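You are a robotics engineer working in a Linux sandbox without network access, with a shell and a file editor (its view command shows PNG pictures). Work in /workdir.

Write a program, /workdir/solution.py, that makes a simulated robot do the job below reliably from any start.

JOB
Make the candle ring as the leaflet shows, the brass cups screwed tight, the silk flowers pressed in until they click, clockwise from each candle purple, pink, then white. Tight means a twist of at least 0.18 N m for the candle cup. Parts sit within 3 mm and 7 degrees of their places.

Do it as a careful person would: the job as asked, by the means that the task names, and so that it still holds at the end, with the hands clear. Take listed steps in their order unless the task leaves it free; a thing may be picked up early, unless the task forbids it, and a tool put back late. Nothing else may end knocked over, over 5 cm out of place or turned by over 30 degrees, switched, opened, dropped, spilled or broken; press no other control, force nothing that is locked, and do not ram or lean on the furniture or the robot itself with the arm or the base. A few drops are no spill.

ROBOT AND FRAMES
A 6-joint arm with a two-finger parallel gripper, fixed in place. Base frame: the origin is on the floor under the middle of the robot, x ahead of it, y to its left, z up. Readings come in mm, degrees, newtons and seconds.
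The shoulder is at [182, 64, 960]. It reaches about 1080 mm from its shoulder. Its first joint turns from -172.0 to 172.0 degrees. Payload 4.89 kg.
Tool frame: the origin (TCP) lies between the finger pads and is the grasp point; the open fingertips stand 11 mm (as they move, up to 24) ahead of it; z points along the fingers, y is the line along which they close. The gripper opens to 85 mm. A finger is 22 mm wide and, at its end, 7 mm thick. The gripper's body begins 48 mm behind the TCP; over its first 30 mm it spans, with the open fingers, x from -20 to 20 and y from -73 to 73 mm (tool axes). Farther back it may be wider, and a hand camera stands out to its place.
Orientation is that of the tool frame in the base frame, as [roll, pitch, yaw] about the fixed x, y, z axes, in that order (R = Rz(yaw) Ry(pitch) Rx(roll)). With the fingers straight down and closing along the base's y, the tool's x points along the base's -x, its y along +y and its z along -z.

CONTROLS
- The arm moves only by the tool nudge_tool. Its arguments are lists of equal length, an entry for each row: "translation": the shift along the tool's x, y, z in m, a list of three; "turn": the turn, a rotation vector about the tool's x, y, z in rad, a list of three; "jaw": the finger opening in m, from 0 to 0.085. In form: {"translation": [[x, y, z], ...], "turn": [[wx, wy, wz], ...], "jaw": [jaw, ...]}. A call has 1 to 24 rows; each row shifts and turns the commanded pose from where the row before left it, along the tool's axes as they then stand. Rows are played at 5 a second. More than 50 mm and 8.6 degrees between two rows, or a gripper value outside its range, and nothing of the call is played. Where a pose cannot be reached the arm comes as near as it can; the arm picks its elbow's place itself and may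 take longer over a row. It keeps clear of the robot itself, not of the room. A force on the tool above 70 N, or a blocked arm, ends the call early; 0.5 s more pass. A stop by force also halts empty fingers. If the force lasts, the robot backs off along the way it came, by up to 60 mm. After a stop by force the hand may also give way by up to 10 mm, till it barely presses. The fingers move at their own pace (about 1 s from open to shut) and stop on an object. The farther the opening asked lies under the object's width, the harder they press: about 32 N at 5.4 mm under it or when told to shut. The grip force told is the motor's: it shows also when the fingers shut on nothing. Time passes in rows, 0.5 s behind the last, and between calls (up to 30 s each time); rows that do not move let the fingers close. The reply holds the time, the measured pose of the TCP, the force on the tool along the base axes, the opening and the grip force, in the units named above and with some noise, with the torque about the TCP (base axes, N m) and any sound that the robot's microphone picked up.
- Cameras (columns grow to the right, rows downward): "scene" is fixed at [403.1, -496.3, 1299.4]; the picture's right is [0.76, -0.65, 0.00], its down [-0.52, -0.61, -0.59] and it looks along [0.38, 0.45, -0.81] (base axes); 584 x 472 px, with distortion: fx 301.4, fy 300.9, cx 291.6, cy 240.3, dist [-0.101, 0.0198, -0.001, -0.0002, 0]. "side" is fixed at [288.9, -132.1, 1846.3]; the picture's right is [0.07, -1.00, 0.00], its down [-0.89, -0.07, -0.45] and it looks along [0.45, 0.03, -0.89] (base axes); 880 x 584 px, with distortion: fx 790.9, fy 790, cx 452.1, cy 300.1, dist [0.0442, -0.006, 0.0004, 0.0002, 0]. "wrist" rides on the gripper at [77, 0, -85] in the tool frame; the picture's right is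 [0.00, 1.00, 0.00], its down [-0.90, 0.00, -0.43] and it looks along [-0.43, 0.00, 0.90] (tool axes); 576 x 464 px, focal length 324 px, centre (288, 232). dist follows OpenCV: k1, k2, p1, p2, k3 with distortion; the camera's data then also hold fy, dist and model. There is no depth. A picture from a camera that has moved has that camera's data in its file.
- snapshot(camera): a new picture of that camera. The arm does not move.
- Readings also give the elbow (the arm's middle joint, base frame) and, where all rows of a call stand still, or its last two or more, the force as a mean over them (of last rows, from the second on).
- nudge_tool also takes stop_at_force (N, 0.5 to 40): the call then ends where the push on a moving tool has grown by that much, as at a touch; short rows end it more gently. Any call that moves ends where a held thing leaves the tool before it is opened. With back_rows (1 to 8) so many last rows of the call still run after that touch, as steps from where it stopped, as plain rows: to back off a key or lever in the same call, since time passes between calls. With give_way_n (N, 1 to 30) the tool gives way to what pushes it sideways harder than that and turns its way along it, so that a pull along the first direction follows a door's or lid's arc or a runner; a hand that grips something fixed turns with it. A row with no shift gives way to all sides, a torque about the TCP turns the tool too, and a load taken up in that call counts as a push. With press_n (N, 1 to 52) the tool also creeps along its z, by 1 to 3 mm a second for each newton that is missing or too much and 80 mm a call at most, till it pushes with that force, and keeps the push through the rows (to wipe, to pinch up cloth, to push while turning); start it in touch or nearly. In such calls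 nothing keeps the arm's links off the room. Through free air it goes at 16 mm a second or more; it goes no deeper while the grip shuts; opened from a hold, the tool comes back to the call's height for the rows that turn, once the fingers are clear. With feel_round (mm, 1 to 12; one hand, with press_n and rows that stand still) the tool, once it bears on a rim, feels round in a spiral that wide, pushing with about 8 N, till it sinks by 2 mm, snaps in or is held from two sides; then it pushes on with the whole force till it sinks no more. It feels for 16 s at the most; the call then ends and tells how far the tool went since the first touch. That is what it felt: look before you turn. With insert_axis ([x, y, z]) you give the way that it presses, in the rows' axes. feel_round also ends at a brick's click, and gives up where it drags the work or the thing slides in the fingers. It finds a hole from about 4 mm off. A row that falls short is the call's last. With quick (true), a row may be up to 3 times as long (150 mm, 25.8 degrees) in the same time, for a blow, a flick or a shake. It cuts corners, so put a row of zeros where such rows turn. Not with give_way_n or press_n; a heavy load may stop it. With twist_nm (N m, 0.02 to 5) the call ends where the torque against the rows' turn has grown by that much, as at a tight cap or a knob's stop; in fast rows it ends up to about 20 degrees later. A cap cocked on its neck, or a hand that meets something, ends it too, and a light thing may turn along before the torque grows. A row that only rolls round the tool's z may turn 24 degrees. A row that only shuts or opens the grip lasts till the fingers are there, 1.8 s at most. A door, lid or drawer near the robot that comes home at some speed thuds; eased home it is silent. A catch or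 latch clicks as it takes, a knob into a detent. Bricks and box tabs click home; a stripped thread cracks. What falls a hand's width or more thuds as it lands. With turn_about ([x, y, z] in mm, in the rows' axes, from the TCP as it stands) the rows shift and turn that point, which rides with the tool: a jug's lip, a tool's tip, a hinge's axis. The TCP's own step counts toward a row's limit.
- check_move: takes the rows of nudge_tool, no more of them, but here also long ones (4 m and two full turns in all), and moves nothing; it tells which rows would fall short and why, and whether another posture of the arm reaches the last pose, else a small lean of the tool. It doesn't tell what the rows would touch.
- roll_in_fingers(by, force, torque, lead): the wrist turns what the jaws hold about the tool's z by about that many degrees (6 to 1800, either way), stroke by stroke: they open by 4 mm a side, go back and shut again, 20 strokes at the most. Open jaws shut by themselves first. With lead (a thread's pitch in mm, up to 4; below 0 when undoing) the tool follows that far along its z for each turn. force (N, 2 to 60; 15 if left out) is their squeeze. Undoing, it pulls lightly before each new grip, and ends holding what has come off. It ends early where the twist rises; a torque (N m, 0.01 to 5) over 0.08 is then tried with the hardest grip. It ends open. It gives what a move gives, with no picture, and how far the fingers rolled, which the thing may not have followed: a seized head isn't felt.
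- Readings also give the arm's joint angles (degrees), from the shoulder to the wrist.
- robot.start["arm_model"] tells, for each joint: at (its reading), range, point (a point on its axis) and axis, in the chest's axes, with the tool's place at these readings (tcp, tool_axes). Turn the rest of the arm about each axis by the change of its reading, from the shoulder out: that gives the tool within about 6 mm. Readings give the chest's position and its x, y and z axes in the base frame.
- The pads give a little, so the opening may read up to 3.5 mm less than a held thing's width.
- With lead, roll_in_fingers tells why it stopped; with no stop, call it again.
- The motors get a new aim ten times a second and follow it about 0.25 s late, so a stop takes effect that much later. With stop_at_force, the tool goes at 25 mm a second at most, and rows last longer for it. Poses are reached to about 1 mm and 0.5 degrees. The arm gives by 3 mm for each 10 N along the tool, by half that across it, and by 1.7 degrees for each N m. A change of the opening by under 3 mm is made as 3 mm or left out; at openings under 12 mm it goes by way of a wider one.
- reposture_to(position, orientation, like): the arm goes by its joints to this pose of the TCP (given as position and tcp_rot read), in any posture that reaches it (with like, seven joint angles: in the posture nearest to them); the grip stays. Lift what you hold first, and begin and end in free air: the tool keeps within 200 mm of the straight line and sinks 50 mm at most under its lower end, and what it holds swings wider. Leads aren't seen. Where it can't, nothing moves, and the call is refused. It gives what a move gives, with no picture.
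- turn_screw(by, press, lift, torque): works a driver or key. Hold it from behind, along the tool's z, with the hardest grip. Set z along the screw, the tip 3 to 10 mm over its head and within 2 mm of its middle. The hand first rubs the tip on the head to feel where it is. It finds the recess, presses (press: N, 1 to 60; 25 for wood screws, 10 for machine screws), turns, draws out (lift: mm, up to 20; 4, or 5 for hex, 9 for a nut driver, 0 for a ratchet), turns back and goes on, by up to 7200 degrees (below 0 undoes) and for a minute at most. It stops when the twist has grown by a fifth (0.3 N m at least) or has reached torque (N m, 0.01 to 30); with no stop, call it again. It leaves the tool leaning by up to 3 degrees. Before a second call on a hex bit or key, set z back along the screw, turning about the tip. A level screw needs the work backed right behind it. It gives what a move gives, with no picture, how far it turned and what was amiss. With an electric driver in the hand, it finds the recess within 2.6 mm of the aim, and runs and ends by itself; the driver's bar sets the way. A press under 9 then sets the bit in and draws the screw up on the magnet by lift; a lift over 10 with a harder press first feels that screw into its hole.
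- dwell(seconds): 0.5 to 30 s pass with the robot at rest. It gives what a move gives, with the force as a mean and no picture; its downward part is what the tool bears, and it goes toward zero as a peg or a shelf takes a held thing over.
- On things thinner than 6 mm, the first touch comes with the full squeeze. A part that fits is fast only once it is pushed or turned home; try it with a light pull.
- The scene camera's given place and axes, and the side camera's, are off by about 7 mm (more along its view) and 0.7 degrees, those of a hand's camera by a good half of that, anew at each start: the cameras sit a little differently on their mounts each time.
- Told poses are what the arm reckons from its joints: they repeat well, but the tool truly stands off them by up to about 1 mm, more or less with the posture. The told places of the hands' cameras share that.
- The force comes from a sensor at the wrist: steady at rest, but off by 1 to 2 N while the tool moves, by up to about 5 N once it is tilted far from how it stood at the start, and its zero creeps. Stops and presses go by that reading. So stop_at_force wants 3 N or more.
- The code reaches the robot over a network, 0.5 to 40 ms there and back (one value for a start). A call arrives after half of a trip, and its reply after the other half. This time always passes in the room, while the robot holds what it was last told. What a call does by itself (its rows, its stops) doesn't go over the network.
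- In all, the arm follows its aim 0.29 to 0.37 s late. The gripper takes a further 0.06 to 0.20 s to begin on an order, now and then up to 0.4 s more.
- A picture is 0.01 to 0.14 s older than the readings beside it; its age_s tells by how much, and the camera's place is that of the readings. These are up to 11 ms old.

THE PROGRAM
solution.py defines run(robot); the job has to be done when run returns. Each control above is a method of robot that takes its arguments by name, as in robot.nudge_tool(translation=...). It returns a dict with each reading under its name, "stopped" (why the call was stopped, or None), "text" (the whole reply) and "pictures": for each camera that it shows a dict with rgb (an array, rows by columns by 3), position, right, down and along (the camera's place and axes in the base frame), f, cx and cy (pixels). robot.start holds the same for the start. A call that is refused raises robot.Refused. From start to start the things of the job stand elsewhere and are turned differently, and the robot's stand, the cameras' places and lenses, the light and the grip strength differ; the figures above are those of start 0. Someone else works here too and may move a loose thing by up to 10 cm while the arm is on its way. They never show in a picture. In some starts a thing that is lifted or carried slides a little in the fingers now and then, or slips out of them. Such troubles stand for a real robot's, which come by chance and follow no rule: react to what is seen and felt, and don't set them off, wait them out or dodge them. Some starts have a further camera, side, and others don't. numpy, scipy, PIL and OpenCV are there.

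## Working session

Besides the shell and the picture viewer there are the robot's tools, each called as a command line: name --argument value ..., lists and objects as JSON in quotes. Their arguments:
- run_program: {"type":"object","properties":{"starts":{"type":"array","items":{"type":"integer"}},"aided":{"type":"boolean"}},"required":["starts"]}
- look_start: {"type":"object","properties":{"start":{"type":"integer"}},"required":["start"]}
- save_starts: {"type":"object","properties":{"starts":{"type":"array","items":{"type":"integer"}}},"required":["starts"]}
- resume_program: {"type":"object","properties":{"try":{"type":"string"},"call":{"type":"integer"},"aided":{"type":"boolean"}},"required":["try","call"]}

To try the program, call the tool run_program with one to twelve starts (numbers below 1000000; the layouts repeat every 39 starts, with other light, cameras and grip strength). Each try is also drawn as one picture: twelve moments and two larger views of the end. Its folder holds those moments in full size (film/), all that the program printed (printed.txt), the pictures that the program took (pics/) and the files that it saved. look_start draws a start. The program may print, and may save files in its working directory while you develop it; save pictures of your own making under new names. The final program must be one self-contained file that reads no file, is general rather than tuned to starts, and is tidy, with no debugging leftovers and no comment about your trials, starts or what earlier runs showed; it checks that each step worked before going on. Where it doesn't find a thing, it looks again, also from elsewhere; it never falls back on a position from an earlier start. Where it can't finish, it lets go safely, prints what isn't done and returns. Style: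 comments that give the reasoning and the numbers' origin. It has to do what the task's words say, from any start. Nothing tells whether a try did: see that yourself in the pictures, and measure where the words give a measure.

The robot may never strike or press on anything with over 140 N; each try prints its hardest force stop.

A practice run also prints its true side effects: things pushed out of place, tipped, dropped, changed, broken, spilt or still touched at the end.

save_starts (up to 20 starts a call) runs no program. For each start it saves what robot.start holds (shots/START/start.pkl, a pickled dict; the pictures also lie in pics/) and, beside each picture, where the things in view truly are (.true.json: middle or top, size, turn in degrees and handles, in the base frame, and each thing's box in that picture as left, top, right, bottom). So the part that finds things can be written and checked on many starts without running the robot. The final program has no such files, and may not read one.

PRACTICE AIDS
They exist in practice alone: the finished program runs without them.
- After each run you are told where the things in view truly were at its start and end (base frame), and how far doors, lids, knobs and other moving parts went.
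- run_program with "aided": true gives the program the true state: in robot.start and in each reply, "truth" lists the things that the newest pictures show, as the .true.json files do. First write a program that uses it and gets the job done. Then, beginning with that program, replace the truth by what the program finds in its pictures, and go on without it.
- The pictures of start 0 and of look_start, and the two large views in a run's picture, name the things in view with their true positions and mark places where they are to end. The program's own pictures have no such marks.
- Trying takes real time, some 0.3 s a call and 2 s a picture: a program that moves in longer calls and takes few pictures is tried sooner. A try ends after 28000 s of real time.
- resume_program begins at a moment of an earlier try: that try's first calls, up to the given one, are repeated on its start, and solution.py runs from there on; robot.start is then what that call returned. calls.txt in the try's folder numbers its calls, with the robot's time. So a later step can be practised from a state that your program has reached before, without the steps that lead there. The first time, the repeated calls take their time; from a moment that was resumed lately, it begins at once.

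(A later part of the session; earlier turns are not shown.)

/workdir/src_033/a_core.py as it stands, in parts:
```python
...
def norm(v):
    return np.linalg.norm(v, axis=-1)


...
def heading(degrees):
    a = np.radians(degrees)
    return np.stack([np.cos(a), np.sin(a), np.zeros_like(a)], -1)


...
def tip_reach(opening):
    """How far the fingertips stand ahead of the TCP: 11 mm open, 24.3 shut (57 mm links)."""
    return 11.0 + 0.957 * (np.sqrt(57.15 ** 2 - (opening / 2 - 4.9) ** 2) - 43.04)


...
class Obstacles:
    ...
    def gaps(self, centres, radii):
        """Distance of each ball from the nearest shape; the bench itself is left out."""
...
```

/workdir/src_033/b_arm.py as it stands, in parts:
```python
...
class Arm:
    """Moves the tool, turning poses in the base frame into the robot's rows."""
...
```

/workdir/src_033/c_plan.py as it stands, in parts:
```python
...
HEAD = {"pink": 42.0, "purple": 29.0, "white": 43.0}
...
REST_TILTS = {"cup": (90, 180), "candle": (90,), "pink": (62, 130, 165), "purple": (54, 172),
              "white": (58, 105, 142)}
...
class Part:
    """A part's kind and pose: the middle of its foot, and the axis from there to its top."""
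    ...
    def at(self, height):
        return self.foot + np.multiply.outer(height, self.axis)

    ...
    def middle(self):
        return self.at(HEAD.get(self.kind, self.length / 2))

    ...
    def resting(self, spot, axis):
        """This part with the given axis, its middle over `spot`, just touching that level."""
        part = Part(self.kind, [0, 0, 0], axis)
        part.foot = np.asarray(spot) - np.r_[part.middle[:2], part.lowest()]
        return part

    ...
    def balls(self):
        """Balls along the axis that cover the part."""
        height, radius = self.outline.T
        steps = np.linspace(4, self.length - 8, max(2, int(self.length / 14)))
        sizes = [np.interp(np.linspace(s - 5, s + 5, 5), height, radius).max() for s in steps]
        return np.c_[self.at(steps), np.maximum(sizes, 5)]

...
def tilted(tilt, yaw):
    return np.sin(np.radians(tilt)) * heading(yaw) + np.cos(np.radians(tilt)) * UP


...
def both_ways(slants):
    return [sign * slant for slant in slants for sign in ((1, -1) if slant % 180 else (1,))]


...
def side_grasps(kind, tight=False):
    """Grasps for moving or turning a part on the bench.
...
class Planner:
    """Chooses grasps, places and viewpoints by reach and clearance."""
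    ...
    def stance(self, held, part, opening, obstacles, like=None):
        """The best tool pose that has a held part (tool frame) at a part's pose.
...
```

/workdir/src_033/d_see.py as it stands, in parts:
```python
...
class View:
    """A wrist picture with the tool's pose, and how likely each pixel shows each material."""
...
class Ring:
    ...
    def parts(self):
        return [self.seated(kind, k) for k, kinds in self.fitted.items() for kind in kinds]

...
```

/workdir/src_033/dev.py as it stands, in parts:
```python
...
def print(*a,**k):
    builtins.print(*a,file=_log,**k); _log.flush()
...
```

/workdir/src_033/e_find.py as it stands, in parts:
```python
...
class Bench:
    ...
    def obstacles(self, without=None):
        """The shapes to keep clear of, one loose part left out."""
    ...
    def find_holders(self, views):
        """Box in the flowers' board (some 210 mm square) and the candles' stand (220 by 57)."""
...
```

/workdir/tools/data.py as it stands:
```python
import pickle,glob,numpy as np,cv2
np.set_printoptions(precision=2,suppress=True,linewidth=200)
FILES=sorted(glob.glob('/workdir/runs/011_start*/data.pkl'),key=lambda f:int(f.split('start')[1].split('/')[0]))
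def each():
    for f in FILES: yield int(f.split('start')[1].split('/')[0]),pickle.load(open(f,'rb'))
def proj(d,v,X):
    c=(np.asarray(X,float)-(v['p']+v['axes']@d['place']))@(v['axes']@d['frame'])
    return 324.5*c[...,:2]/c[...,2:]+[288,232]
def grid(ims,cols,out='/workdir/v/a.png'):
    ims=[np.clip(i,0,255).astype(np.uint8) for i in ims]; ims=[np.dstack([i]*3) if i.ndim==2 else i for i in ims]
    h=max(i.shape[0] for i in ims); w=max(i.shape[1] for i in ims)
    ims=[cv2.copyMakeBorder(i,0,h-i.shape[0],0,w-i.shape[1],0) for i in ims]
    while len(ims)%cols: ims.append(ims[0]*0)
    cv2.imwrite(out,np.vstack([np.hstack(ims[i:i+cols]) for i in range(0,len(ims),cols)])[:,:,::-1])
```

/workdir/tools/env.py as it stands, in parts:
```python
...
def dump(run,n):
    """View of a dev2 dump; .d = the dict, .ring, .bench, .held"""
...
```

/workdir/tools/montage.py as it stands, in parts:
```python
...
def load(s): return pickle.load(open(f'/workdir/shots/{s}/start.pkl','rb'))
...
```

run_program --starts '[93,94,95,96,97,98,99,100,101,102,103,104]'

```text
start 93: the program ran to its end; ended at 1819 s after 801 calls; force stops 0; side effects: none; picture: runs/033_start93/film.png
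truly, at the start (base frame, mm): moss ring middle [719.0, -111.0, 761.0], turned -91.0 degrees; leaf collar middle [578.0, 100.0, 746.0], turned -90.0 degrees; dinner candle middle [752.0, 273.0, 811.0], turned -94.0 degrees; leaf collar middle [563.0, 207.0, 746.0], turned -91.0 degrees; dinner candle middle [746.0, 193.0, 811.0], turned -94.0 degrees; leaf collar middle [635.0, 322.0, 746.0], turned -128.0 degrees; dinner candle middle [740.0, 113.0, 811.0], turned -94.0 degrees; candle cup middle [651.0, 160.0, 754.0], turned 70.0 degrees; candle cup middle [546.0, 385.0, 754.0], turned -132.0 degrees; candle cup middle [909.0, 226.0, 754.0], turned 69.0 degrees; silk chrysanthemum middle [571.0, -323.0, 767.0], turned -90.0 degrees; silk chrysanthemum middle [653.0, -405.0, 767.0], turned -90.0 degrees; silk chrysanthemum middle [735.0, -487.0, 767.0], turned -90.0 degrees; silk rose middle [506.0, -481.0, 771.0], turned 148.0 degrees; silk rose middle [654.0, -488.0, 777.0], turned -90.0 degrees; silk rose middle [820.0, -336.0, 771.0], turned 58.0 degrees
truly, at the end (base frame, mm): moss ring middle [720.0, -111.0, 761.0], turned -92.0 degrees; leaf collar middle [834.0, -114.0, 768.0], turned -103.0 degrees; dinner candle middle [664.0, -10.0, 851.0], turned -135.0 degrees; leaf collar middle [658.0, -208.0, 768.0], turned -129.0 degrees; dinner candle middle [658.0, -209.0, 851.0], turned -102.0 degrees; leaf collar middle [664.0, -10.0, 768.0], turned -147.0 degrees; dinner candle middle [834.0, -114.0, 851.0], turned -94.0 degrees; candle cup middle [658.0, -209.0, 792.0], turned 55.0 degrees; candle cup middle [833.0, -114.0, 792.0], turned -140.0 degrees; candle cup middle [664.0, -10.0, 792.0], turned 131.0 degrees; silk chrysanthemum middle [817.0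, -172.0, 785.0], turned -155.0 degrees; silk chrysanthemum middle [617.0, -167.0, 785.0], turned 132.0 degrees; silk chrysanthemum middle [722.0, 4.0, 785.0], turned -123.0 degrees; silk rose middle [772.0, -212.0, 795.0], turned 128.0 degrees; silk rose middle [605.0, -109.0, 795.0], turned -91.0 degrees; silk rose middle [777.0, -13.0, 795.0], turned 108.0 degrees
The candle ring is complete.

start 94: the program ran to its end; ended at 1730 s after 780 calls; force stops 0; side effects: none; picture: runs/033_start94/film.png
truly, at the start (base frame, mm): moss ring middle [643.0, -156.0, 761.0], turned -88.0 degrees; leaf collar middle [506.0, 59.0, 746.0], turned -89.0 degrees; dinner candle middle [707.0, 246.0, 811.0], turned -90.0 degrees; leaf collar middle [527.0, 162.0, 746.0], turned -77.0 degrees; dinner candle middle [708.0, 166.0, 811.0], turned -90.0 degrees; leaf collar middle [562.0, 337.0, 746.0], turned -30.0 degrees; dinner candle middle [708.0, 86.0, 811.0], turned -90.0 degrees; candle cup middle [791.0, 93.0, 754.0], turned -165.0 degrees; candle cup middle [617.0, 195.0, 754.0], turned 36.0 degrees; candle cup middle [654.0, 320.0, 754.0], turned -84.0 degrees; silk chrysanthemum middle [507.0, -386.0, 767.0], turned -86.0 degrees; silk chrysanthemum middle [594.0, -462.0, 767.0], turned -86.0 degrees; silk chrysanthemum middle [863.0, -475.0, 761.0], turned 81.0 degrees; silk rose middle [513.0, -469.0, 777.0], turned -86.0 degrees; silk rose middle [601.0, -545.0, 777.0], turned -86.0 degrees; silk rose middle [671.0, -375.0, 777.0], turned -86.0 degrees
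truly, at the end (base frame, mm): moss ring middle [638.0, -153.0, 761.0], turned -90.0 degrees; leaf collar middle [753.0, -153.0, 768.0], turned -106.0 degrees; dinner candle middle [580.0, -53.0, 851.0], turned -135.0 degrees; leaf collar middle [579.0, -253.0, 768.0], turned -115.0 degrees; dinner candle middle [579.0, -253.0, 851.0], turned -142.0 degrees; leaf collar middle [581.0, -53.0, 768.0], turned -74.0 degrees; dinner candle middle [752.0, -154.0, 851.0], turned -105.0 degrees; candle cup middle [580.0, -53.0, 792.0], turned 168.0 degrees; candle cup middle [752.0, -154.0, 792.0], turned 91.0 degrees; candle cup middle [579.0, -253.0, 792.0], turned 30.0 degrees; silk chrysanthemum middle [536.0, -211.0, 785.0], turned 84.0 degrees; silk chrysanthemum middle [638.0, -38.0, 785.0], turned -87.0 degrees; silk chrysanthemum middle [735.0, -211.0, 785.0], turned 50.0 degrees; silk rose middle [695.0, -253.0, 795.0], turned -61.0 degrees; silk rose middle [696.0, -54.0, 795.0], turned -36.0 degrees; silk rose middle [523.0, -152.0, 795.0], turned -42.0 degrees
Looking again: the fingers did not close on the collar.
Looking again: a move was cut short: stopped in row 5: the held thing left the tool; the commanded pose is now the measured one.
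The candle ring is complete.

start 95: the program ran to its end; ended at 1628 s after 705 calls; force stops 0; side effects: none; picture: runs/033_start95/film.png
truly, at the start (base frame, mm): moss ring middle [704.0, 50.0, 761.0], turned -90.0 degrees; leaf collar middle [948.0, 353.0, 746.0], turned -148.0 degrees; dinner candle middle [718.0, 431.0, 811.0], turned -81.0 degrees; leaf collar middle [596.0, 332.0, 746.0], turned -110.0 degrees; dinner candle middle [731.0, 352.0, 811.0], turned -81.0 degrees; leaf collar middle [570.0, 582.0, 746.0], turned -171.0 degrees; dinner candle middle [743.0, 273.0, 811.0], turned -81.0 degrees; candle cup middle [538.0, 468.0, 754.0], turned 90.0 degrees; candle cup middle [640.0, 455.0, 754.0], turned -114.0 degrees; candle cup middle [647.0, 541.0, 754.0], turned -100.0 degrees; silk chrysanthemum middle [558.0, -160.0, 767.0], turned -96.0 degrees; silk chrysanthemum middle [613.0, -444.0, 761.0], turned 30.0 degrees; silk chrysanthemum middle [770.0, -464.0, 761.0], turned -140.0 degrees; silk rose middle [550.0, -243.0, 777.0], turned -96.0 degrees; silk rose middle [817.0, -249.0, 771.0], turned 89.0 degrees; silk rose middle [836.0, -169.0, 771.0], turned 152.0 degrees
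truly, at the end (base frame, mm): moss ring middle [703.0, 51.0, 761.0], turned -90.0 degrees; leaf collar middle [645.0, 150.0, 768.0], turned -154.0 degrees; dinner candle middle [645.0, 151.0, 851.0], turned -118.0 degrees; leaf collar middle [816.0, 50.0, 768.0], turned -129.0 degrees; dinner candle middle [645.0, -49.0, 851.0], turned -141.0 degrees; leaf collar middle [645.0, -49.0, 768.0], turned 129.0 degrees; dinner candle middle [817.0, 51.0, 851.0], turned -104.0 degrees; candle cup middle [817.0, 51.0, 792.0], turned 48.0 degrees; candle cup middle [645.0, -49.0, 792.0], turned -135.0 degrees; candle cup middle [644.0, 150.0, 792.0], turned 72.0 degrees; silk chrysanthemum middle [702.0, 166.0, 785.0], turned -23.0 degrees; silk chrysanthemum middle [801.0, -7.0, 785.0], turned 70.0 degrees; silk chrysanthemum middle [602.0, -7.0, 785.0], turned 71.0 degrees; silk rose middle [760.0, -50.0, 795.0], turned -131.0 degrees; silk rose middle [759.0, 149.0, 795.0], turned -144.0 degrees; silk rose middle [587.0, 49.0, 795.0], turned -148.0 degrees
The candle ring is complete.

start 96: the program ran to its end; ended at 1383 s after 587 calls; force stops 0; side effects: none; picture: runs/033_start96/film.png
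truly, at the start (base frame, mm): moss ring middle [700.0, -5.0, 761.0], turned -88.0 degrees; leaf collar middle [605.0, 268.0, 746.0], turned -61.0 degrees; dinner candle middle [751.0, 379.0, 811.0], turned -89.0 degrees; leaf collar middle [864.0, 464.0, 746.0], turned 177.0 degrees; dinner candle middle [752.0, 299.0, 811.0], turned -89.0 degrees; leaf collar middle [625.0, 382.0, 746.0], turned 3.0 degrees; dinner candle middle [753.0, 219.0, 811.0], turned -89.0 degrees; candle cup middle [633.0, 493.0, 754.0], turned -75.0 degrees; candle cup middle [510.0, 349.0, 754.0], turned 161.0 degrees; candle cup middle [857.0, 313.0, 754.0], turned 40.0 degrees; silk chrysanthemum middle [567.0, -217.0, 767.0], turned -90.0 degrees; silk chrysanthemum middle [649.0, -299.0, 767.0], turned -90.0 degrees; silk chrysanthemum middle [768.0, -397.0, 761.0], turned 143.0 degrees; silk rose middle [567.0, -300.0, 777.0], turned -90.0 degrees; silk rose middle [649.0, -382.0, 777.0], turned -90.0 degrees; silk rose middle [869.0, -324.0, 771.0], turned 31.0 degrees
truly, at the end (base frame, mm): moss ring middle [699.0, -5.0, 761.0], turned -88.0 degrees; leaf collar middle [812.0, -1.0, 768.0], turned -74.0 degrees; dinner candle middle [751.0, 379.0, 811.0], turned -89.0 degrees; leaf collar middle [637.0, 92.0, 768.0], turned 153.0 degrees; dinner candle middle [752.0, 299.0, 811.0], turned -89.0 degrees; leaf collar middle [644.0, -107.0, 768.0], turned -41.0 degrees; dinner candle middle [753.0, 219.0, 811.0], turned -89.0 degrees; candle cup middle [643.0, -107.0, 792.0], turned -10.0 degrees; candle cup middle [813.0, -2.0, 792.0], turned 108.0 degrees; candle cup middle [801.0, 370.0, 754.0], turned -45.0 degrees; silk chrysanthemum middle [567.0, -217.0, 767.0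], turned -90.0 degrees; silk chrysanthemum middle [649.0, -299.0, 767.0], turned -90.0 degrees; silk chrysanthemum middle [768.0, -397.0, 761.0], turned 143.0 degrees; silk rose middle [567.0, -300.0, 777.0], turned -90.0 degrees; silk rose middle [649.0, -382.0, 777.0], turned -90.0 degrees; silk rose middle [869.0, -324.0, 771.0], turned 31.0 degrees
Looking again: the collar is not where it was.
Looking again: a move was cut short: stopped in row 4: the held thing left the tool; the commanded pose is now the measured one.
Looking again: no room to take the cup.
Looking again: no room to take the cup.
Looking again: no room to take the cup.
Looking again: no room to take the cup.
Looking again: no room to take the cup.
Looking again: no room to take the cup.
Looking again: no room to take the cup.
Looking again: no room to take the cup.
Looking again: no room to take the cup.
Stopped: a step failed 10 times.
Not fitted: cup at place 8, pink at place 2, pink at place 6, pink at place 10, purple at place 1, purple at place 5, purple at place 9, white at place 3, white at place 7, white at place 11, candle at place 0, candle at place 4, candle at place 8

start 97: the program ran to its end; ended at 1756 s after 752 calls; force stops 0; side effects: none; picture: runs/033_start97/film.png
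truly, at the start (base frame, mm): moss ring middle [704.0, 0.0, 761.0], turned -90.0 degrees; leaf collar middle [638.0, 210.0, 746.0], turned -96.0 degrees; dinner candle middle [739.0, 408.0, 811.0], turned -93.0 degrees; leaf collar middle [562.0, 334.0, 746.0], turned -78.0 degrees; dinner candle middle [735.0, 328.0, 811.0], turned -93.0 degrees; leaf collar middle [600.0, 462.0, 746.0], turned 158.0 degrees; dinner candle middle [731.0, 249.0, 811.0], turned -93.0 degrees; candle cup middle [647.0, 356.0, 754.0], turned -178.0 degrees; candle cup middle [816.0, 252.0, 754.0], turned -67.0 degrees; candle cup middle [843.0, 374.0, 754.0], turned -177.0 degrees; silk chrysanthemum middle [869.0, -219.0, 761.0], turned -146.0 degrees; silk chrysanthemum middle [652.0, -290.0, 767.0], turned -92.0 degrees; silk chrysanthemum middle [731.0, -375.0, 767.0], turned -92.0 degrees; silk rose middle [570.0, -289.0, 777.0], turned -92.0 degrees; silk rose middle [699.0, -500.0, 771.0], turned -25.0 degrees; silk rose middle [882.0, -333.0, 771.0], turned 5.0 degrees
truly, at the end (base frame, mm): moss ring middle [704.0, 1.0, 761.0], turned -91.0 degrees; leaf collar middle [644.0, -98.0, 768.0], turned -123.0 degrees; dinner candle middle [646.0, 101.0, 851.0], turned -139.0 degrees; leaf collar middle [818.0, -1.0, 768.0], turned -108.0 degrees; dinner candle middle [644.0, -98.0, 851.0], turned -153.0 degrees; leaf collar middle [645.0, 101.0, 768.0], turned 131.0 degrees; dinner candle middle [818.0, -1.0, 851.0], turned -115.0 degrees; candle cup middle [817.0, -1.0, 792.0], turned -137.0 degrees; candle cup middle [644.0, -99.0, 792.0], turned 31.0 degrees; candle cup middle [646.0, 100.0, 792.0], turned -108.0 degrees; silk chrysanthemum middle [802.0, -59.0,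 785.0], turned -157.0 degrees; silk chrysanthemum middle [602.0, -57.0, 785.0], turned 139.0 degrees; silk chrysanthemum middle [704.0, 116.0, 785.0], turned -88.0 degrees; silk rose middle [760.0, -101.0, 795.0], turned -101.0 degrees; silk rose middle [589.0, 2.0, 795.0], turned -32.0 degrees; silk rose middle [762.0, 100.0, 795.0], turned 7.0 degrees
The candle ring is complete.

start 98: the program ran to its end; ended at 1996 s after 889 calls; force stops 0; side effects: none; picture: runs/033_start98/film.png
truly, at the start (base frame, mm): moss ring middle [754.0, 0.0, 761.0], turned -90.0 degrees; leaf collar middle [613.0, 222.0, 746.0], turned -95.0 degrees; dinner candle middle [793.0, 390.0, 811.0], turned -90.0 degrees; leaf collar middle [708.0, 232.0, 746.0], turned 83.0 degrees; dinner candle middle [793.0, 310.0, 811.0], turned -90.0 degrees; leaf collar middle [769.0, 521.0, 746.0], turned 111.0 degrees; dinner candle middle [793.0, 230.0, 811.0], turned -90.0 degrees; candle cup middle [997.0, 294.0, 754.0], turned 148.0 degrees; candle cup middle [629.0, 366.0, 754.0], turned -95.0 degrees; candle cup middle [935.0, 358.0, 754.0], turned 6.0 degrees; silk chrysanthemum middle [723.0, -489.0, 761.0], turned 60.0 degrees; silk chrysanthemum middle [703.0, -288.0, 767.0], turned -92.0 degrees; silk chrysanthemum middle [615.0, -498.0, 761.0], turned 33.0 degrees; silk rose middle [621.0, -287.0, 777.0], turned -92.0 degrees; silk rose middle [700.0, -371.0, 777.0], turned -92.0 degrees; silk rose middle [788.0, -210.0, 777.0], turned -92.0 degrees
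truly, at the end (base frame, mm): moss ring middle [752.0, 0.0, 761.0], turned -90.0 degrees; leaf collar middle [866.0, 1.0, 768.0], turned -117.0 degrees; dinner candle middle [693.0, 100.0, 851.0], turned -127.0 degrees; leaf collar middle [694.0, -99.0, 768.0], turned 56.0 degrees; dinner candle middle [694.0, -100.0, 851.0], turned -105.0 degrees; leaf collar middle [693.0, 99.0, 768.0], turned 82.0 degrees; dinner candle middle [866.0, 1.0, 851.0], turned -90.0 degrees; candle cup middle [693.0, 99.0, 792.0], turned -32.0 degrees; candle cup middle [866.0, 0.0, 792.0], turned -167.0 degrees; candle cup middle [694.0, -100.0, 792.0], turned 84.0 degrees; silk chrysanthemum middle [651.0, -57.0, 785.0], turned -20.0 degrees; silk chrysanthemum middle [751.0, 115.0, 785.0], turned -149.0 degrees; silk chrysanthemum middle [851.0, -57.0, 785.0], turned -79.0 degrees; silk rose middle [809.0, -101.0, 795.0], turned -107.0 degrees; silk rose middle [637.0, -2.0, 795.0], turned -100.0 degrees; silk rose middle [809.0, 100.0, 795.0], turned -17.0 degrees
Looking again: the collar is not where it was.
The candle ring is complete.

start 99: the program ran to its end; ended at 1982 s after 869 calls; force stops 0; side effects: none; picture: runs/033_start99/film.png
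truly, at the start (base frame, mm): moss ring middle [754.0, 0.0, 761.0], turned -90.0 degrees; leaf collar middle [626.0, 232.0, 746.0], turned -88.0 degrees; dinner candle middle [868.0, 375.0, 811.0], turned -76.0 degrees; leaf collar middle [603.0, 354.0, 746.0], turned 26.0 degrees; dinner candle middle [887.0, 298.0, 811.0], turned -76.0 degrees; leaf collar middle [667.0, 506.0, 746.0], turned 87.0 degrees; dinner candle middle [906.0, 220.0, 811.0], turned -76.0 degrees; candle cup middle [693.0, 339.0, 754.0], turned -139.0 degrees; candle cup middle [765.0, 513.0, 754.0], turned -116.0 degrees; candle cup middle [756.0, 300.0, 754.0], turned 44.0 degrees; silk chrysanthemum middle [611.0, -220.0, 767.0], turned -90.0 degrees; silk chrysanthemum middle [692.0, -302.0, 767.0], turned -90.0 degrees; silk chrysanthemum middle [774.0, -385.0, 767.0], turned -90.0 degrees; silk rose middle [568.0, -318.0, 771.0], turned -142.0 degrees; silk rose middle [872.0, -411.0, 771.0], turned 19.0 degrees; silk rose middle [775.0, -222.0, 777.0], turned -90.0 degrees
truly, at the end (base frame, mm): moss ring middle [752.0, 2.0, 761.0], turned -90.0 degrees; leaf collar middle [865.0, 2.0, 768.0], turned -106.0 degrees; dinner candle middle [693.0, 101.0, 851.0], turned -78.0 degrees; leaf collar middle [693.0, -98.0, 768.0], turned -19.0 degrees; dinner candle middle [693.0, -99.0, 851.0], turned -84.0 degrees; leaf collar middle [694.0, 101.0, 768.0], turned 57.0 degrees; dinner candle middle [865.0, 1.0, 851.0], turned -68.0 degrees; candle cup middle [866.0, 2.0, 792.0], turned -166.0 degrees; candle cup middle [693.0, 101.0, 792.0], turned 173.0 degrees; candle cup middle [693.0, -98.0, 792.0], turned 47.0 degrees; silk chrysanthemum middle [851.0, -56.0, 785.0], turned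 -152.0 degrees; silk chrysanthemum middle [651.0, -57.0, 785.0], turned 157.0 degrees; silk chrysanthemum middle [751.0, 117.0, 785.0], turned -130.0 degrees; silk rose middle [810.0, -97.0, 795.0], turned -22.0 degrees; silk rose middle [807.0, 102.0, 795.0], turned 66.0 degrees; silk rose middle [636.0, 0.0, 795.0], turned -126.0 degrees
Looking again: the cup is not where it was.
Looking again: the candle did not go into its place.
The candle ring is complete.

start 100: the program ran to its end; ended at 1781 s after 818 calls; force stops 0; side effects: none; picture: runs/033_start100/film.png
truly, at the start (base frame, mm): moss ring middle [654.0, -100.0, 761.0], turned -90.0 degrees; leaf collar middle [512.0, 118.0, 746.0], turned -96.0 degrees; dinner candle middle [689.0, 328.0, 811.0], turned -89.0 degrees; leaf collar middle [507.0, 251.0, 746.0], turned 159.0 degrees; dinner candle middle [690.0, 248.0, 811.0], turned -89.0 degrees; leaf collar middle [544.0, 413.0, 746.0], turned 6.0 degrees; dinner candle middle [691.0, 168.0, 811.0], turned -89.0 degrees; candle cup middle [604.0, 115.0, 754.0], turned 154.0 degrees; candle cup middle [867.0, 271.0, 754.0], turned -95.0 degrees; candle cup middle [589.0, 257.0, 754.0], turned -109.0 degrees; silk chrysanthemum middle [479.0, -310.0, 761.0], turned 5.0 degrees; silk chrysanthemum middle [604.0, -404.0, 767.0], turned -90.0 degrees; silk chrysanthemum middle [841.0, -429.0, 761.0], turned 22.0 degrees; silk rose middle [522.0, -406.0, 777.0], turned -90.0 degrees; silk rose middle [503.0, -588.0, 771.0], turned -16.0 degrees; silk rose middle [756.0, -320.0, 771.0], turned 83.0 degrees
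truly, at the end (base frame, mm): moss ring middle [654.0, -100.0, 761.0], turned -90.0 degrees; leaf collar middle [767.0, -100.0, 768.0], turned -130.0 degrees; dinner candle middle [594.0, -1.0, 851.0], turned -137.0 degrees; leaf collar middle [595.0, -199.0, 768.0], turned 119.0 degrees; dinner candle middle [595.0, -199.0, 851.0], turned -149.0 degrees; leaf collar middle [594.0, 0.0, 768.0], turned -40.0 degrees; dinner candle middle [767.0, -99.0, 851.0], turned -97.0 degrees; candle cup middle [767.0, -100.0, 792.0], turned 89.0 degrees; candle cup middle [594.0, 0.0, 792.0], turned -154.0 degrees; candle cup middle [595.0, -200.0, 792.0], turned -155.0 degrees; silk chrysanthemum middle [752.0, -157.0, 785.0], turned -84.0 degrees; silk chrysanthemum middle [652.0, 16.0, 785.0], turned -70.0 degrees; silk chrysanthemum middle [553.0, -158.0, 785.0], turned 168.0 degrees; silk rose middle [710.0, -198.0, 795.0], turned 35.0 degrees; silk rose middle [537.0, -99.0, 795.0], turned 39.0 degrees; silk rose middle [708.0, 0.0, 795.0], turned 128.0 degrees
Looking again: the fingers did not close on the collar.
The candle ring is complete.

start 101: the program ran to its end; ended at 1926 s after 852 calls; force stops 0; side effects: none; picture: runs/033_start101/film.png
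truly, at the start (base frame, mm): moss ring middle [792.0, -91.0, 761.0], turned 0.0 degrees; leaf collar middle [663.0, 296.0, 746.0], turned 175.0 degrees; dinner candle middle [846.0, 313.0, 811.0], turned -90.0 degrees; leaf collar middle [645.0, 161.0, 746.0], turned 62.0 degrees; dinner candle middle [846.0, 233.0, 811.0], turned -90.0 degrees; leaf collar middle [1016.0, 161.0, 746.0], turned 29.0 degrees; dinner candle middle [845.0, 153.0, 811.0], turned -90.0 degrees; candle cup middle [805.0, 429.0, 754.0], turned 167.0 degrees; candle cup middle [736.0, 258.0, 754.0], turned -82.0 degrees; candle cup middle [725.0, 380.0, 754.0], turned 14.0 degrees; silk chrysanthemum middle [664.0, -338.0, 767.0], turned -88.0 degrees; silk chrysanthemum middle [623.0, -539.0, 761.0], turned 164.0 degrees; silk chrysanthemum middle [956.0, -438.0, 761.0], turned -25.0 degrees; silk rose middle [668.0, -421.0, 777.0], turned -88.0 degrees; silk rose middle [883.0, -590.0, 771.0], turned 2.0 degrees; silk rose middle [829.0, -333.0, 777.0], turned -88.0 degrees
truly, at the end (base frame, mm): moss ring middle [780.0, -94.0, 761.0], turned -2.0 degrees; leaf collar middle [679.0, -150.0, 768.0], turned 137.0 degrees; dinner candle middle [783.0, 19.0, 851.0], turned -135.0 degrees; leaf collar middle [878.0, -156.0, 768.0], turned 40.0 degrees; dinner candle middle [679.0, -150.0, 851.0], turned -143.0 degrees; leaf collar middle [784.0, 19.0, 768.0], turned 50.0 degrees; dinner candle middle [878.0, -156.0, 851.0], turned -105.0 degrees; candle cup middle [783.0, 19.0, 792.0], turned 23.0 degrees; candle cup middle [878.0, -156.0, 792.0], turned -179.0 degrees; candle cup middle [679.0, -151.0, 792.0], turned -147.0 degrees; silk chrysanthemum middle [841.0, 3.0, 785.0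], turned -61.0 degrees; silk chrysanthemum middle [834.0, -197.0, 785.0], turned 21.0 degrees; silk chrysanthemum middle [665.0, -94.0, 785.0], turned 120.0 degrees; silk rose middle [777.0, -212.0, 795.0], turned -129.0 degrees; silk rose middle [881.0, -40.0, 795.0], turned 44.0 degrees; silk rose middle [684.0, -35.0, 795.0], turned -36.0 degrees
Looking again: the cup did not go into its place.
Looking again: the cup is not in the fingers as meant.
The candle ring is complete.

start 102: the program ran to its end; ended at 1515 s after 673 calls; force stops 0; side effects: none; picture: runs/033_start102/film.png
truly, at the start (base frame, mm): moss ring middle [704.0, 0.0, 761.0], turned -90.0 degrees; leaf collar middle [581.0, 208.0, 746.0], turned -88.0 degrees; dinner candle middle [745.0, 376.0, 811.0], turned -89.0 degrees; leaf collar middle [549.0, 313.0, 746.0], turned -92.0 degrees; dinner candle middle [746.0, 296.0, 811.0], turned -89.0 degrees; leaf collar middle [599.0, 448.0, 746.0], turned -1.0 degrees; dinner candle middle [748.0, 216.0, 811.0], turned -89.0 degrees; candle cup middle [655.0, 234.0, 758.0], turned -76.0 degrees; candle cup middle [815.0, 249.0, 754.0], turned -176.0 degrees; candle cup middle [934.0, 403.0, 754.0], turned 32.0 degrees; silk chrysanthemum middle [861.0, -396.0, 761.0], turned -76.0 degrees; silk chrysanthemum middle [679.0, -514.0, 761.0], turned 47.0 degrees; silk chrysanthemum middle [838.0, -310.0, 761.0], turned -101.0 degrees; silk rose middle [531.0, -268.0, 771.0], turned -106.0 degrees; silk rose middle [658.0, -368.0, 777.0], turned -88.0 degrees; silk rose middle [838.0, -211.0, 771.0], turned 79.0 degrees
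truly, at the end (base frame, mm): moss ring middle [707.0, 1.0, 761.0], turned -90.0 degrees; leaf collar middle [821.0, 2.0, 768.0], turned -102.0 degrees; dinner candle middle [648.0, 100.0, 851.0], turned -134.0 degrees; leaf collar middle [650.0, -99.0, 768.0], turned -134.0 degrees; dinner candle middle [650.0, -99.0, 851.0], turned -149.0 degrees; leaf collar middle [649.0, 100.0, 768.0], turned -37.0 degrees; dinner candle middle [821.0, 2.0, 851.0], turned -112.0 degrees; candle cup middle [821.0, 2.0, 792.0], turned -87.0 degrees; candle cup middle [649.0, -99.0, 792.0], turned -147.0 degrees; candle cup middle [648.0, 100.0, 792.0], turned -66.0 degrees; silk chrysanthemum middle [706.0, 116.0, 785.0], turned -96.0 degrees; silk chrysanthemum middle [806.0, -55.0, 785.0], turned -68.0 degrees; silk chrysanthemum middle [607.0, -58.0, 785.0], turned 148.0 degrees; silk rose middle [765.0, -97.0, 795.0], turned 8.0 degrees; silk rose middle [592.0, -1.0, 795.0], turned -117.0 degrees; silk rose middle [762.0, 102.0, 795.0], turned 93.0 degrees
The candle ring is complete.

start 103: the program ran to its end; ended at 1738 s after 771 calls; force stops 0; side effects: none; picture: runs/033_start103/film.png
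truly, at the start (base frame, mm): moss ring middle [662.0, -155.0, 761.0], turned -90.0 degrees; leaf collar middle [600.0, 54.0, 746.0], turned -89.0 degrees; dinner candle middle [708.0, 251.0, 811.0], turned -81.0 degrees; leaf collar middle [591.0, 156.0, 746.0], turned 12.0 degrees; dinner candle middle [721.0, 172.0, 811.0], turned -81.0 degrees; leaf collar middle [533.0, 277.0, 746.0], turned -88.0 degrees; dinner candle middle [734.0, 93.0, 811.0], turned -81.0 degrees; candle cup middle [603.0, 238.0, 754.0], turned 103.0 degrees; candle cup middle [618.0, 357.0, 754.0], turned 56.0 degrees; candle cup middle [534.0, 392.0, 754.0], turned 11.0 degrees; silk chrysanthemum middle [500.0, -363.0, 767.0], turned -89.0 degrees; silk chrysanthemum middle [587.0, -659.0, 761.0], turned 152.0 degrees; silk chrysanthemum middle [858.0, -495.0, 761.0], turned -106.0 degrees; silk rose middle [502.0, -446.0, 777.0], turned -89.0 degrees; silk rose middle [585.0, -527.0, 777.0], turned -89.0 degrees; silk rose middle [664.0, -362.0, 777.0], turned -89.0 degrees
truly, at the end (base frame, mm): moss ring middle [661.0, -153.0, 761.0], turned -90.0 degrees; leaf collar middle [601.0, -253.0, 768.0], turned -120.0 degrees; dinner candle middle [602.0, -54.0, 851.0], turned -133.0 degrees; leaf collar middle [602.0, -54.0, 768.0], turned -7.0 degrees; dinner candle middle [601.0, -253.0, 851.0], turned -133.0 degrees; leaf collar middle [774.0, -154.0, 768.0], turned -126.0 degrees; dinner candle middle [775.0, -154.0, 851.0], turned -96.0 degrees; candle cup middle [774.0, -154.0, 792.0], turned 176.0 degrees; candle cup middle [602.0, -54.0, 792.0], turned 1.0 degrees; candle cup middle [601.0, -253.0, 792.0], turned -122.0 degrees; silk chrysanthemum middle [660.0, -38.0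, 785.0], turned -26.0 degrees; silk chrysanthemum middle [758.0, -212.0, 785.0], turned 42.0 degrees; silk chrysanthemum middle [558.0, -211.0, 785.0], turned 43.0 degrees; silk rose middle [716.0, -252.0, 795.0], turned 49.0 degrees; silk rose middle [719.0, -54.0, 795.0], turned -30.0 degrees; silk rose middle [545.0, -154.0, 795.0], turned -125.0 degrees
Looking again: the fingers did not close on the collar.
The candle ring is complete.

start 104: the program ran to its end; ended at 1791 s after 762 calls; force stops 0; side effects: none; picture: runs/033_start104/film.png
truly, at the start (base frame, mm): moss ring middle [704.0, 0.0, 761.0], turned -90.0 degrees; leaf collar middle [560.0, 204.0, 746.0], turned -92.0 degrees; dinner candle middle [743.0, 390.0, 811.0], turned -90.0 degrees; leaf collar middle [564.0, 339.0, 746.0], turned -75.0 degrees; dinner candle middle [743.0, 310.0, 811.0], turned -90.0 degrees; leaf collar middle [663.0, 324.0, 746.0], turned -83.0 degrees; dinner candle middle [743.0, 230.0, 811.0], turned -90.0 degrees; candle cup middle [673.0, 245.0, 754.0], turned 154.0 degrees; candle cup middle [884.0, 220.0, 754.0], turned 38.0 degrees; candle cup middle [670.0, 499.0, 754.0], turned 12.0 degrees; silk chrysanthemum middle [572.0, -222.0, 767.0], turned -90.0 degrees; silk chrysanthemum middle [901.0, -410.0, 761.0], turned 104.0 degrees; silk chrysanthemum middle [818.0, -320.0, 761.0], turned -70.0 degrees; silk rose middle [530.0, -337.0, 771.0], turned 167.0 degrees; silk rose middle [679.0, -515.0, 771.0], turned 36.0 degrees; silk rose middle [736.0, -224.0, 777.0], turned -90.0 degrees
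truly, at the end (base frame, mm): moss ring middle [702.0, 0.0, 761.0], turned -90.0 degrees; leaf collar middle [816.0, -1.0, 768.0], turned -101.0 degrees; dinner candle middle [644.0, 100.0, 851.0], turned -142.0 degrees; leaf collar middle [643.0, -99.0, 768.0], turned -120.0 degrees; dinner candle middle [643.0, -100.0, 851.0], turned -127.0 degrees; leaf collar middle [644.0, 99.0, 768.0], turned -105.0 degrees; dinner candle middle [816.0, -1.0, 851.0], turned -112.0 degrees; candle cup middle [816.0, -2.0, 792.0], turned -117.0 degrees; candle cup middle [644.0, 99.0, 792.0], turned -6.0 degrees; candle cup middle [642.0, -100.0, 792.0], turned -124.0 degrees; silk chrysanthemum middle [701.0, 115.0, 785.0], turned -31.0 degrees; silk chrysanthemum middle [601.0, -57.0, 785.0], turned -67.0 degrees; silk chrysanthemum middle [801.0, -59.0, 785.0], turned -114.0 degrees; silk rose middle [759.0, -100.0, 795.0], turned -35.0 degrees; silk rose middle [760.0, 98.0, 795.0], turned -62.0 degrees; silk rose middle [586.0, -1.0, 795.0], turned -126.0 degrees
The candle ring is complete.
```

```bash
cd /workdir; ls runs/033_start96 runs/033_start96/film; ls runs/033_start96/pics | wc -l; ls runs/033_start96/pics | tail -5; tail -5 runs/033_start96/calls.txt
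```

```text
runs/033_start96:
calls.txt
film
film.png
pics
printed.txt
solution.py

runs/033_start96/film:
00_0s.png
01_48s.png
02_85s.png
03_136s.png
04_190s.png
05_237s.png
06_334s.png
07_506s.png
08_761s.png
09_1071s.png
10_1190s.png
11_1383s.png
414
633_wrist.png
635_wrist.json
635_wrist.png
637_wrist.json
637_wrist.png
583 1374.1 s snapshot
584 1378.8 s nudge_tool
585 1378.8 s snapshot
586 1381.6 s nudge_tool
587 1382.7 s nudge_tool
```

View /workdir/runs/033_start96/film.png

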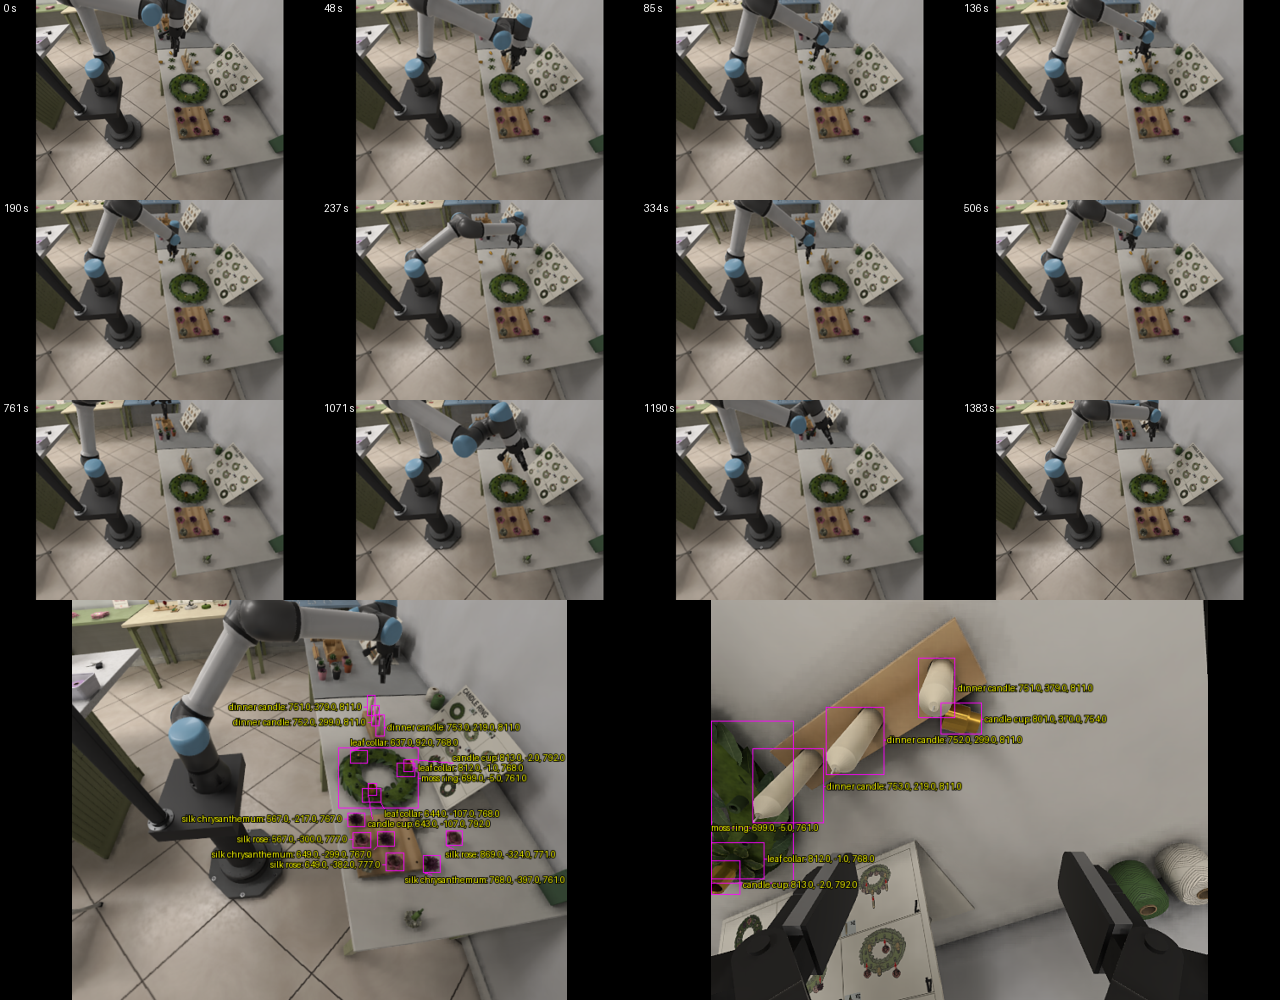

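```bash
cd /workdir && nproc && cat > /tmp/c.py <<'E'
exec(open('tools/env.py').read())
import glob,time
from types import SimpleNamespace
from multiprocessing import Pool
class G2(Grasp):
    def __init__(self, kind, height, width, slant, depth, gap, aside=0.0, skew=0.0):
        self.width, self.opening, self.risk = width, width + gap, abs(aside) / 2
        axis = np.sin(np.radians(skew))*np.array([0,1.,0]) - np.cos(np.radians(skew))*tilted(slant, 0.0)
        self.part = Part(kind, [aside, 0, tip_reach(width) - depth] - height * axis, axis); self.tag=(skew,slant,aside)
def wid(s): return 36*np.sin(np.radians(abs(s)))+24*np.cos(np.radians(s))
END=[G2('cup',18,36,0,3,10,a,s) for s in (90,-90) for a in (0,7,-7)]
SK=[G2('cup',18,wid(s),sl,4,12,0,s) for s in both_ways((35,55,72)) for sl in both_ways(range(50,131,20))]
def one(n):
    run=f'031_start{n}'; N=len(glob.glob(f'runs/{run}/v*.pkl'))
    k=next(k for k in range(20,N) if pickle.load(open(f'runs/{run}/v{k:03d}.pkl','rb'))['todo']==[('cup',8)])
    v=dump(run,k); b=v.bench; b.find_holders([View(v.camera,x.rgb,x.p,x.axes,x.opening) for x in (dump(run,j) for j in range(2,9))])
    b.parts=[p for p in b.parts if p.kind!='cup']; o=b.obstacles()
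    arm=Arm(SimpleNamespace(start=pickle.load(open(f'shots/{n%39}/start.pkl','rb')))); pl=Planner(arm)
    rng=np.random.default_rng(n); out=[]
    while len(out)<20:
        spot=b.ring.centre+[rng.uniform(-130,170),rng.uniform(120,480),0]; yaw=rng.uniform(0,360)
        part=Part('cup',spot).resting(spot,heading(yaw))
        def gap(p):
            pts=np.vstack([p.at(h)+s*r*heading(yaw+90) for h,r in ((0,10),(14,14),(25,14),(36,14)) for s in (1,-1)])
            return o.gaps(pts,0).min()+2
        if gap(part)<3: continue
        for _ in range(150):
            part.foot=part.foot+heading(yaw+90)
            if gap(part)<0: break
        else: continue
        best=lambda L:max(pl.stance(g.part,part,g.opening,o).room for g in L)
        st=min(b.holders,key=lambda h:norm(h[0][:2]-spot[:2]))
        out.append((n,*part.middle[:2],yaw,norm((part.middle-b.ring.centre)[:2])<190,best(side_grasps('cup')),best(side_grasps('cup',True)),best(END),best(SK)))
    return out
with Pool(4) as P: R=np.array(sum(P.map(one,range(81,93)),[]),float)
np.save('/tmp/c.npy',R)
for name,m in (('ring',R[:,4]>0),('other',R[:,4]==0)):
    r=R[m][:,5:]>=1; print(name,m.sum(),'plain',r[:,0].mean().round(2),'+tight',r[:,:2].any(1).mean().round(2),'+end',r[:,:3].any(1).mean().round(2),'+skew',r.any(1).mean().round(2))
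print(R[(R[:,5:]<1).all(1)][:25].round())
E
time timeout 570 python /tmp/c.py 2>&1 | tail -32
```

```text
2
ring 51 plain 0.08 +tight 0.51 +end 0.61 +skew 0.92
other 189 plain 0.37 +tight 0.54 +end 0.79 +skew 0.94
[[ 81. 737. 168. 217.   1. -17.  -5. -17.  -2.]
 [ 81. 835. 378.  85.   0.  -9.  -9.  -8.  -4.]
 [ 81. 833. 298.  88.   0.  -8.  -8.  -2. -14.]
 [ 84. 734.  47. 138.   1.  -7.  -5.  -5.   1.]
 [ 85. 891. 613. 334.   0. -17.  -8.  -2.  -9.]
 [ 85. 895. 422. 140.   0. -29. -15. -20.  -4.]
 [ 85. 895. 388. 143.   0. -28. -10. -22.  -8.]
 [ 86. 831. 223. 100.   0.  -9.  -9.  -8.  -7.]
 [ 86. 820. 313.  98.   0.  -7.  -7.  -7. -15.]
 [ 86. 813. 375.  90.   0. -10. -10.  -9.  -4.]
 [ 86. 822. 302. 103.   0. -10. -10.  -8.  -2.]
 [ 87. 703. 226. 157.   1.  -8.  -6.   0.  -1.]
 [ 87. 696. 228. 160.   1.  -7.  -7.  -0.  -1.]
 [ 90. 968. 320. 304.   0. -20. -10. -17.   1.]
 [ 90. 975. 320. 270.   0. -11. -11.  -9. -10.]
 [ 92. 949. 307. 237.   0. -19.  -2.  -8.  -7.]]
real	3m19.325s
user	6m32.127s
sys	0m1.223s
```

```bash
cd /workdir; cat > /tmp/c2.py <<'E'
exec(open('tools/env.py').read())
import glob,time
from types import SimpleNamespace
from multiprocessing import Pool
class G2(Grasp):
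    def __init__(self, kind, height, width, slant, depth, gap, aside=0.0, skew=0.0):
        self.width, self.opening, self.risk = width, width + gap, abs(aside) / 2
        axis = np.sin(np.radians(skew))*np.array([0,1.,0]) - np.cos(np.radians(skew))*tilted(slant, 0.0)
        self.part = Part(kind, [aside, 0, tip_reach(width) - depth] - height * axis, axis); self.tag=(skew,slant,aside)
def one(a):
    n,kind=a
    run=f'031_start{n}'; N=len(glob.glob(f'runs/{run}/v*.pkl'))
    k=next(k for k in range(20,N) if [t[0] for t in pickle.load(open(f'runs/{run}/v{k:03d}.pkl','rb'))['todo']]==[kind])
    v=dump(run,k); b=v.bench; b.find_holders([View(v.camera,x.rgb,x.p,x.axes,x.opening) for x in (dump(run,j) for j in range(2,9))])
    b.parts.remove(next(p for p in b.parts if p.kind==kind)); o=b.obstacles()
    arm=Arm(SimpleNamespace(start=pickle.load(open(f'shots/{n%39}/start.pkl','rb')))); pl=Planner(arm)
    rng=np.random.default_rng(n); out=[]
    SK=[] if kind=='candle' else [G2(kind,HEAD[kind],46,sl,5,14,0,s) for s in both_ways((25,45)) for sl in both_ways(range(30,151,30))]
    while len(out)<8:
        spot=b.ring.centre+[rng.uniform(-170,170),rng.uniform(0,480)*(1 if kind=='candle' else -1),0]; yaw=rng.uniform(0,360)
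        part=Part(kind,spot).resting(spot,tilted(rng.choice(REST_TILTS[kind]),yaw))
        B=part.balls(); g=o.gaps(B[:,:3],B[:,3]).min()
        if not -3<g<6: continue
        def best(L):
            m=-99
            for g in L:
                m=max(m,pl.stance(g.part,part,g.opening,o).room)
                if m>=1: break
            return m
        r=[best(side_grasps(kind))]; r.append(r[-1] if r[-1]>=1 else best(side_grasps(kind,True))); r.append(r[-1] if r[-1]>=1 else best(SK))
        out.append((['pink','purple','white','candle'].index(kind),n,*(part.middle-b.ring.centre)[:2],part.tilt,yaw,*r))
    return out
with Pool(2) as P: R=np.array(sum(P.map(one,[(n,k) for n in range(81,89) for k in ('pink','purple','white','candle')]),[]),float)
for k in range(4):
    m=R[:,0]==k; print(k,m.sum(),(R[m][:,6:]>=1).mean(0))
print(R[R[:,7]<1][:30].round())
E
time timeout 575 python /tmp/c2.py 2>&1 | tail -36
```

```text
0 64 [0.95 0.98 1.  ]
1 64 [0.86 0.95 1.  ]
2 64 [1. 1. 1.]
3 64 [0.75 0.95 0.95]
[[   3.   82.  -24.  383.   90.  274.  -35.   -7.  -99.]
 [   3.   82.   69.  378.   90.   90.  -20.   -3.  -99.]
 [   1.   83.   82. -368.   54.   60.  -20.   -1.   34.]
 [   3.   83.   29.  194.   90.  199.   -7.    1.  -99.]
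 [   0.   84.   79. -240.   62.   88.  -20.   -4.   17.]
 [   1.   84.   79. -240.   54.   88.  -26.  -19.   25.]
 [   1.   86.   99. -301.   54.   71.  -23.  -10.    6.]]
real	0m34.118s
user	1m4.010s
sys	0m2.770s
```

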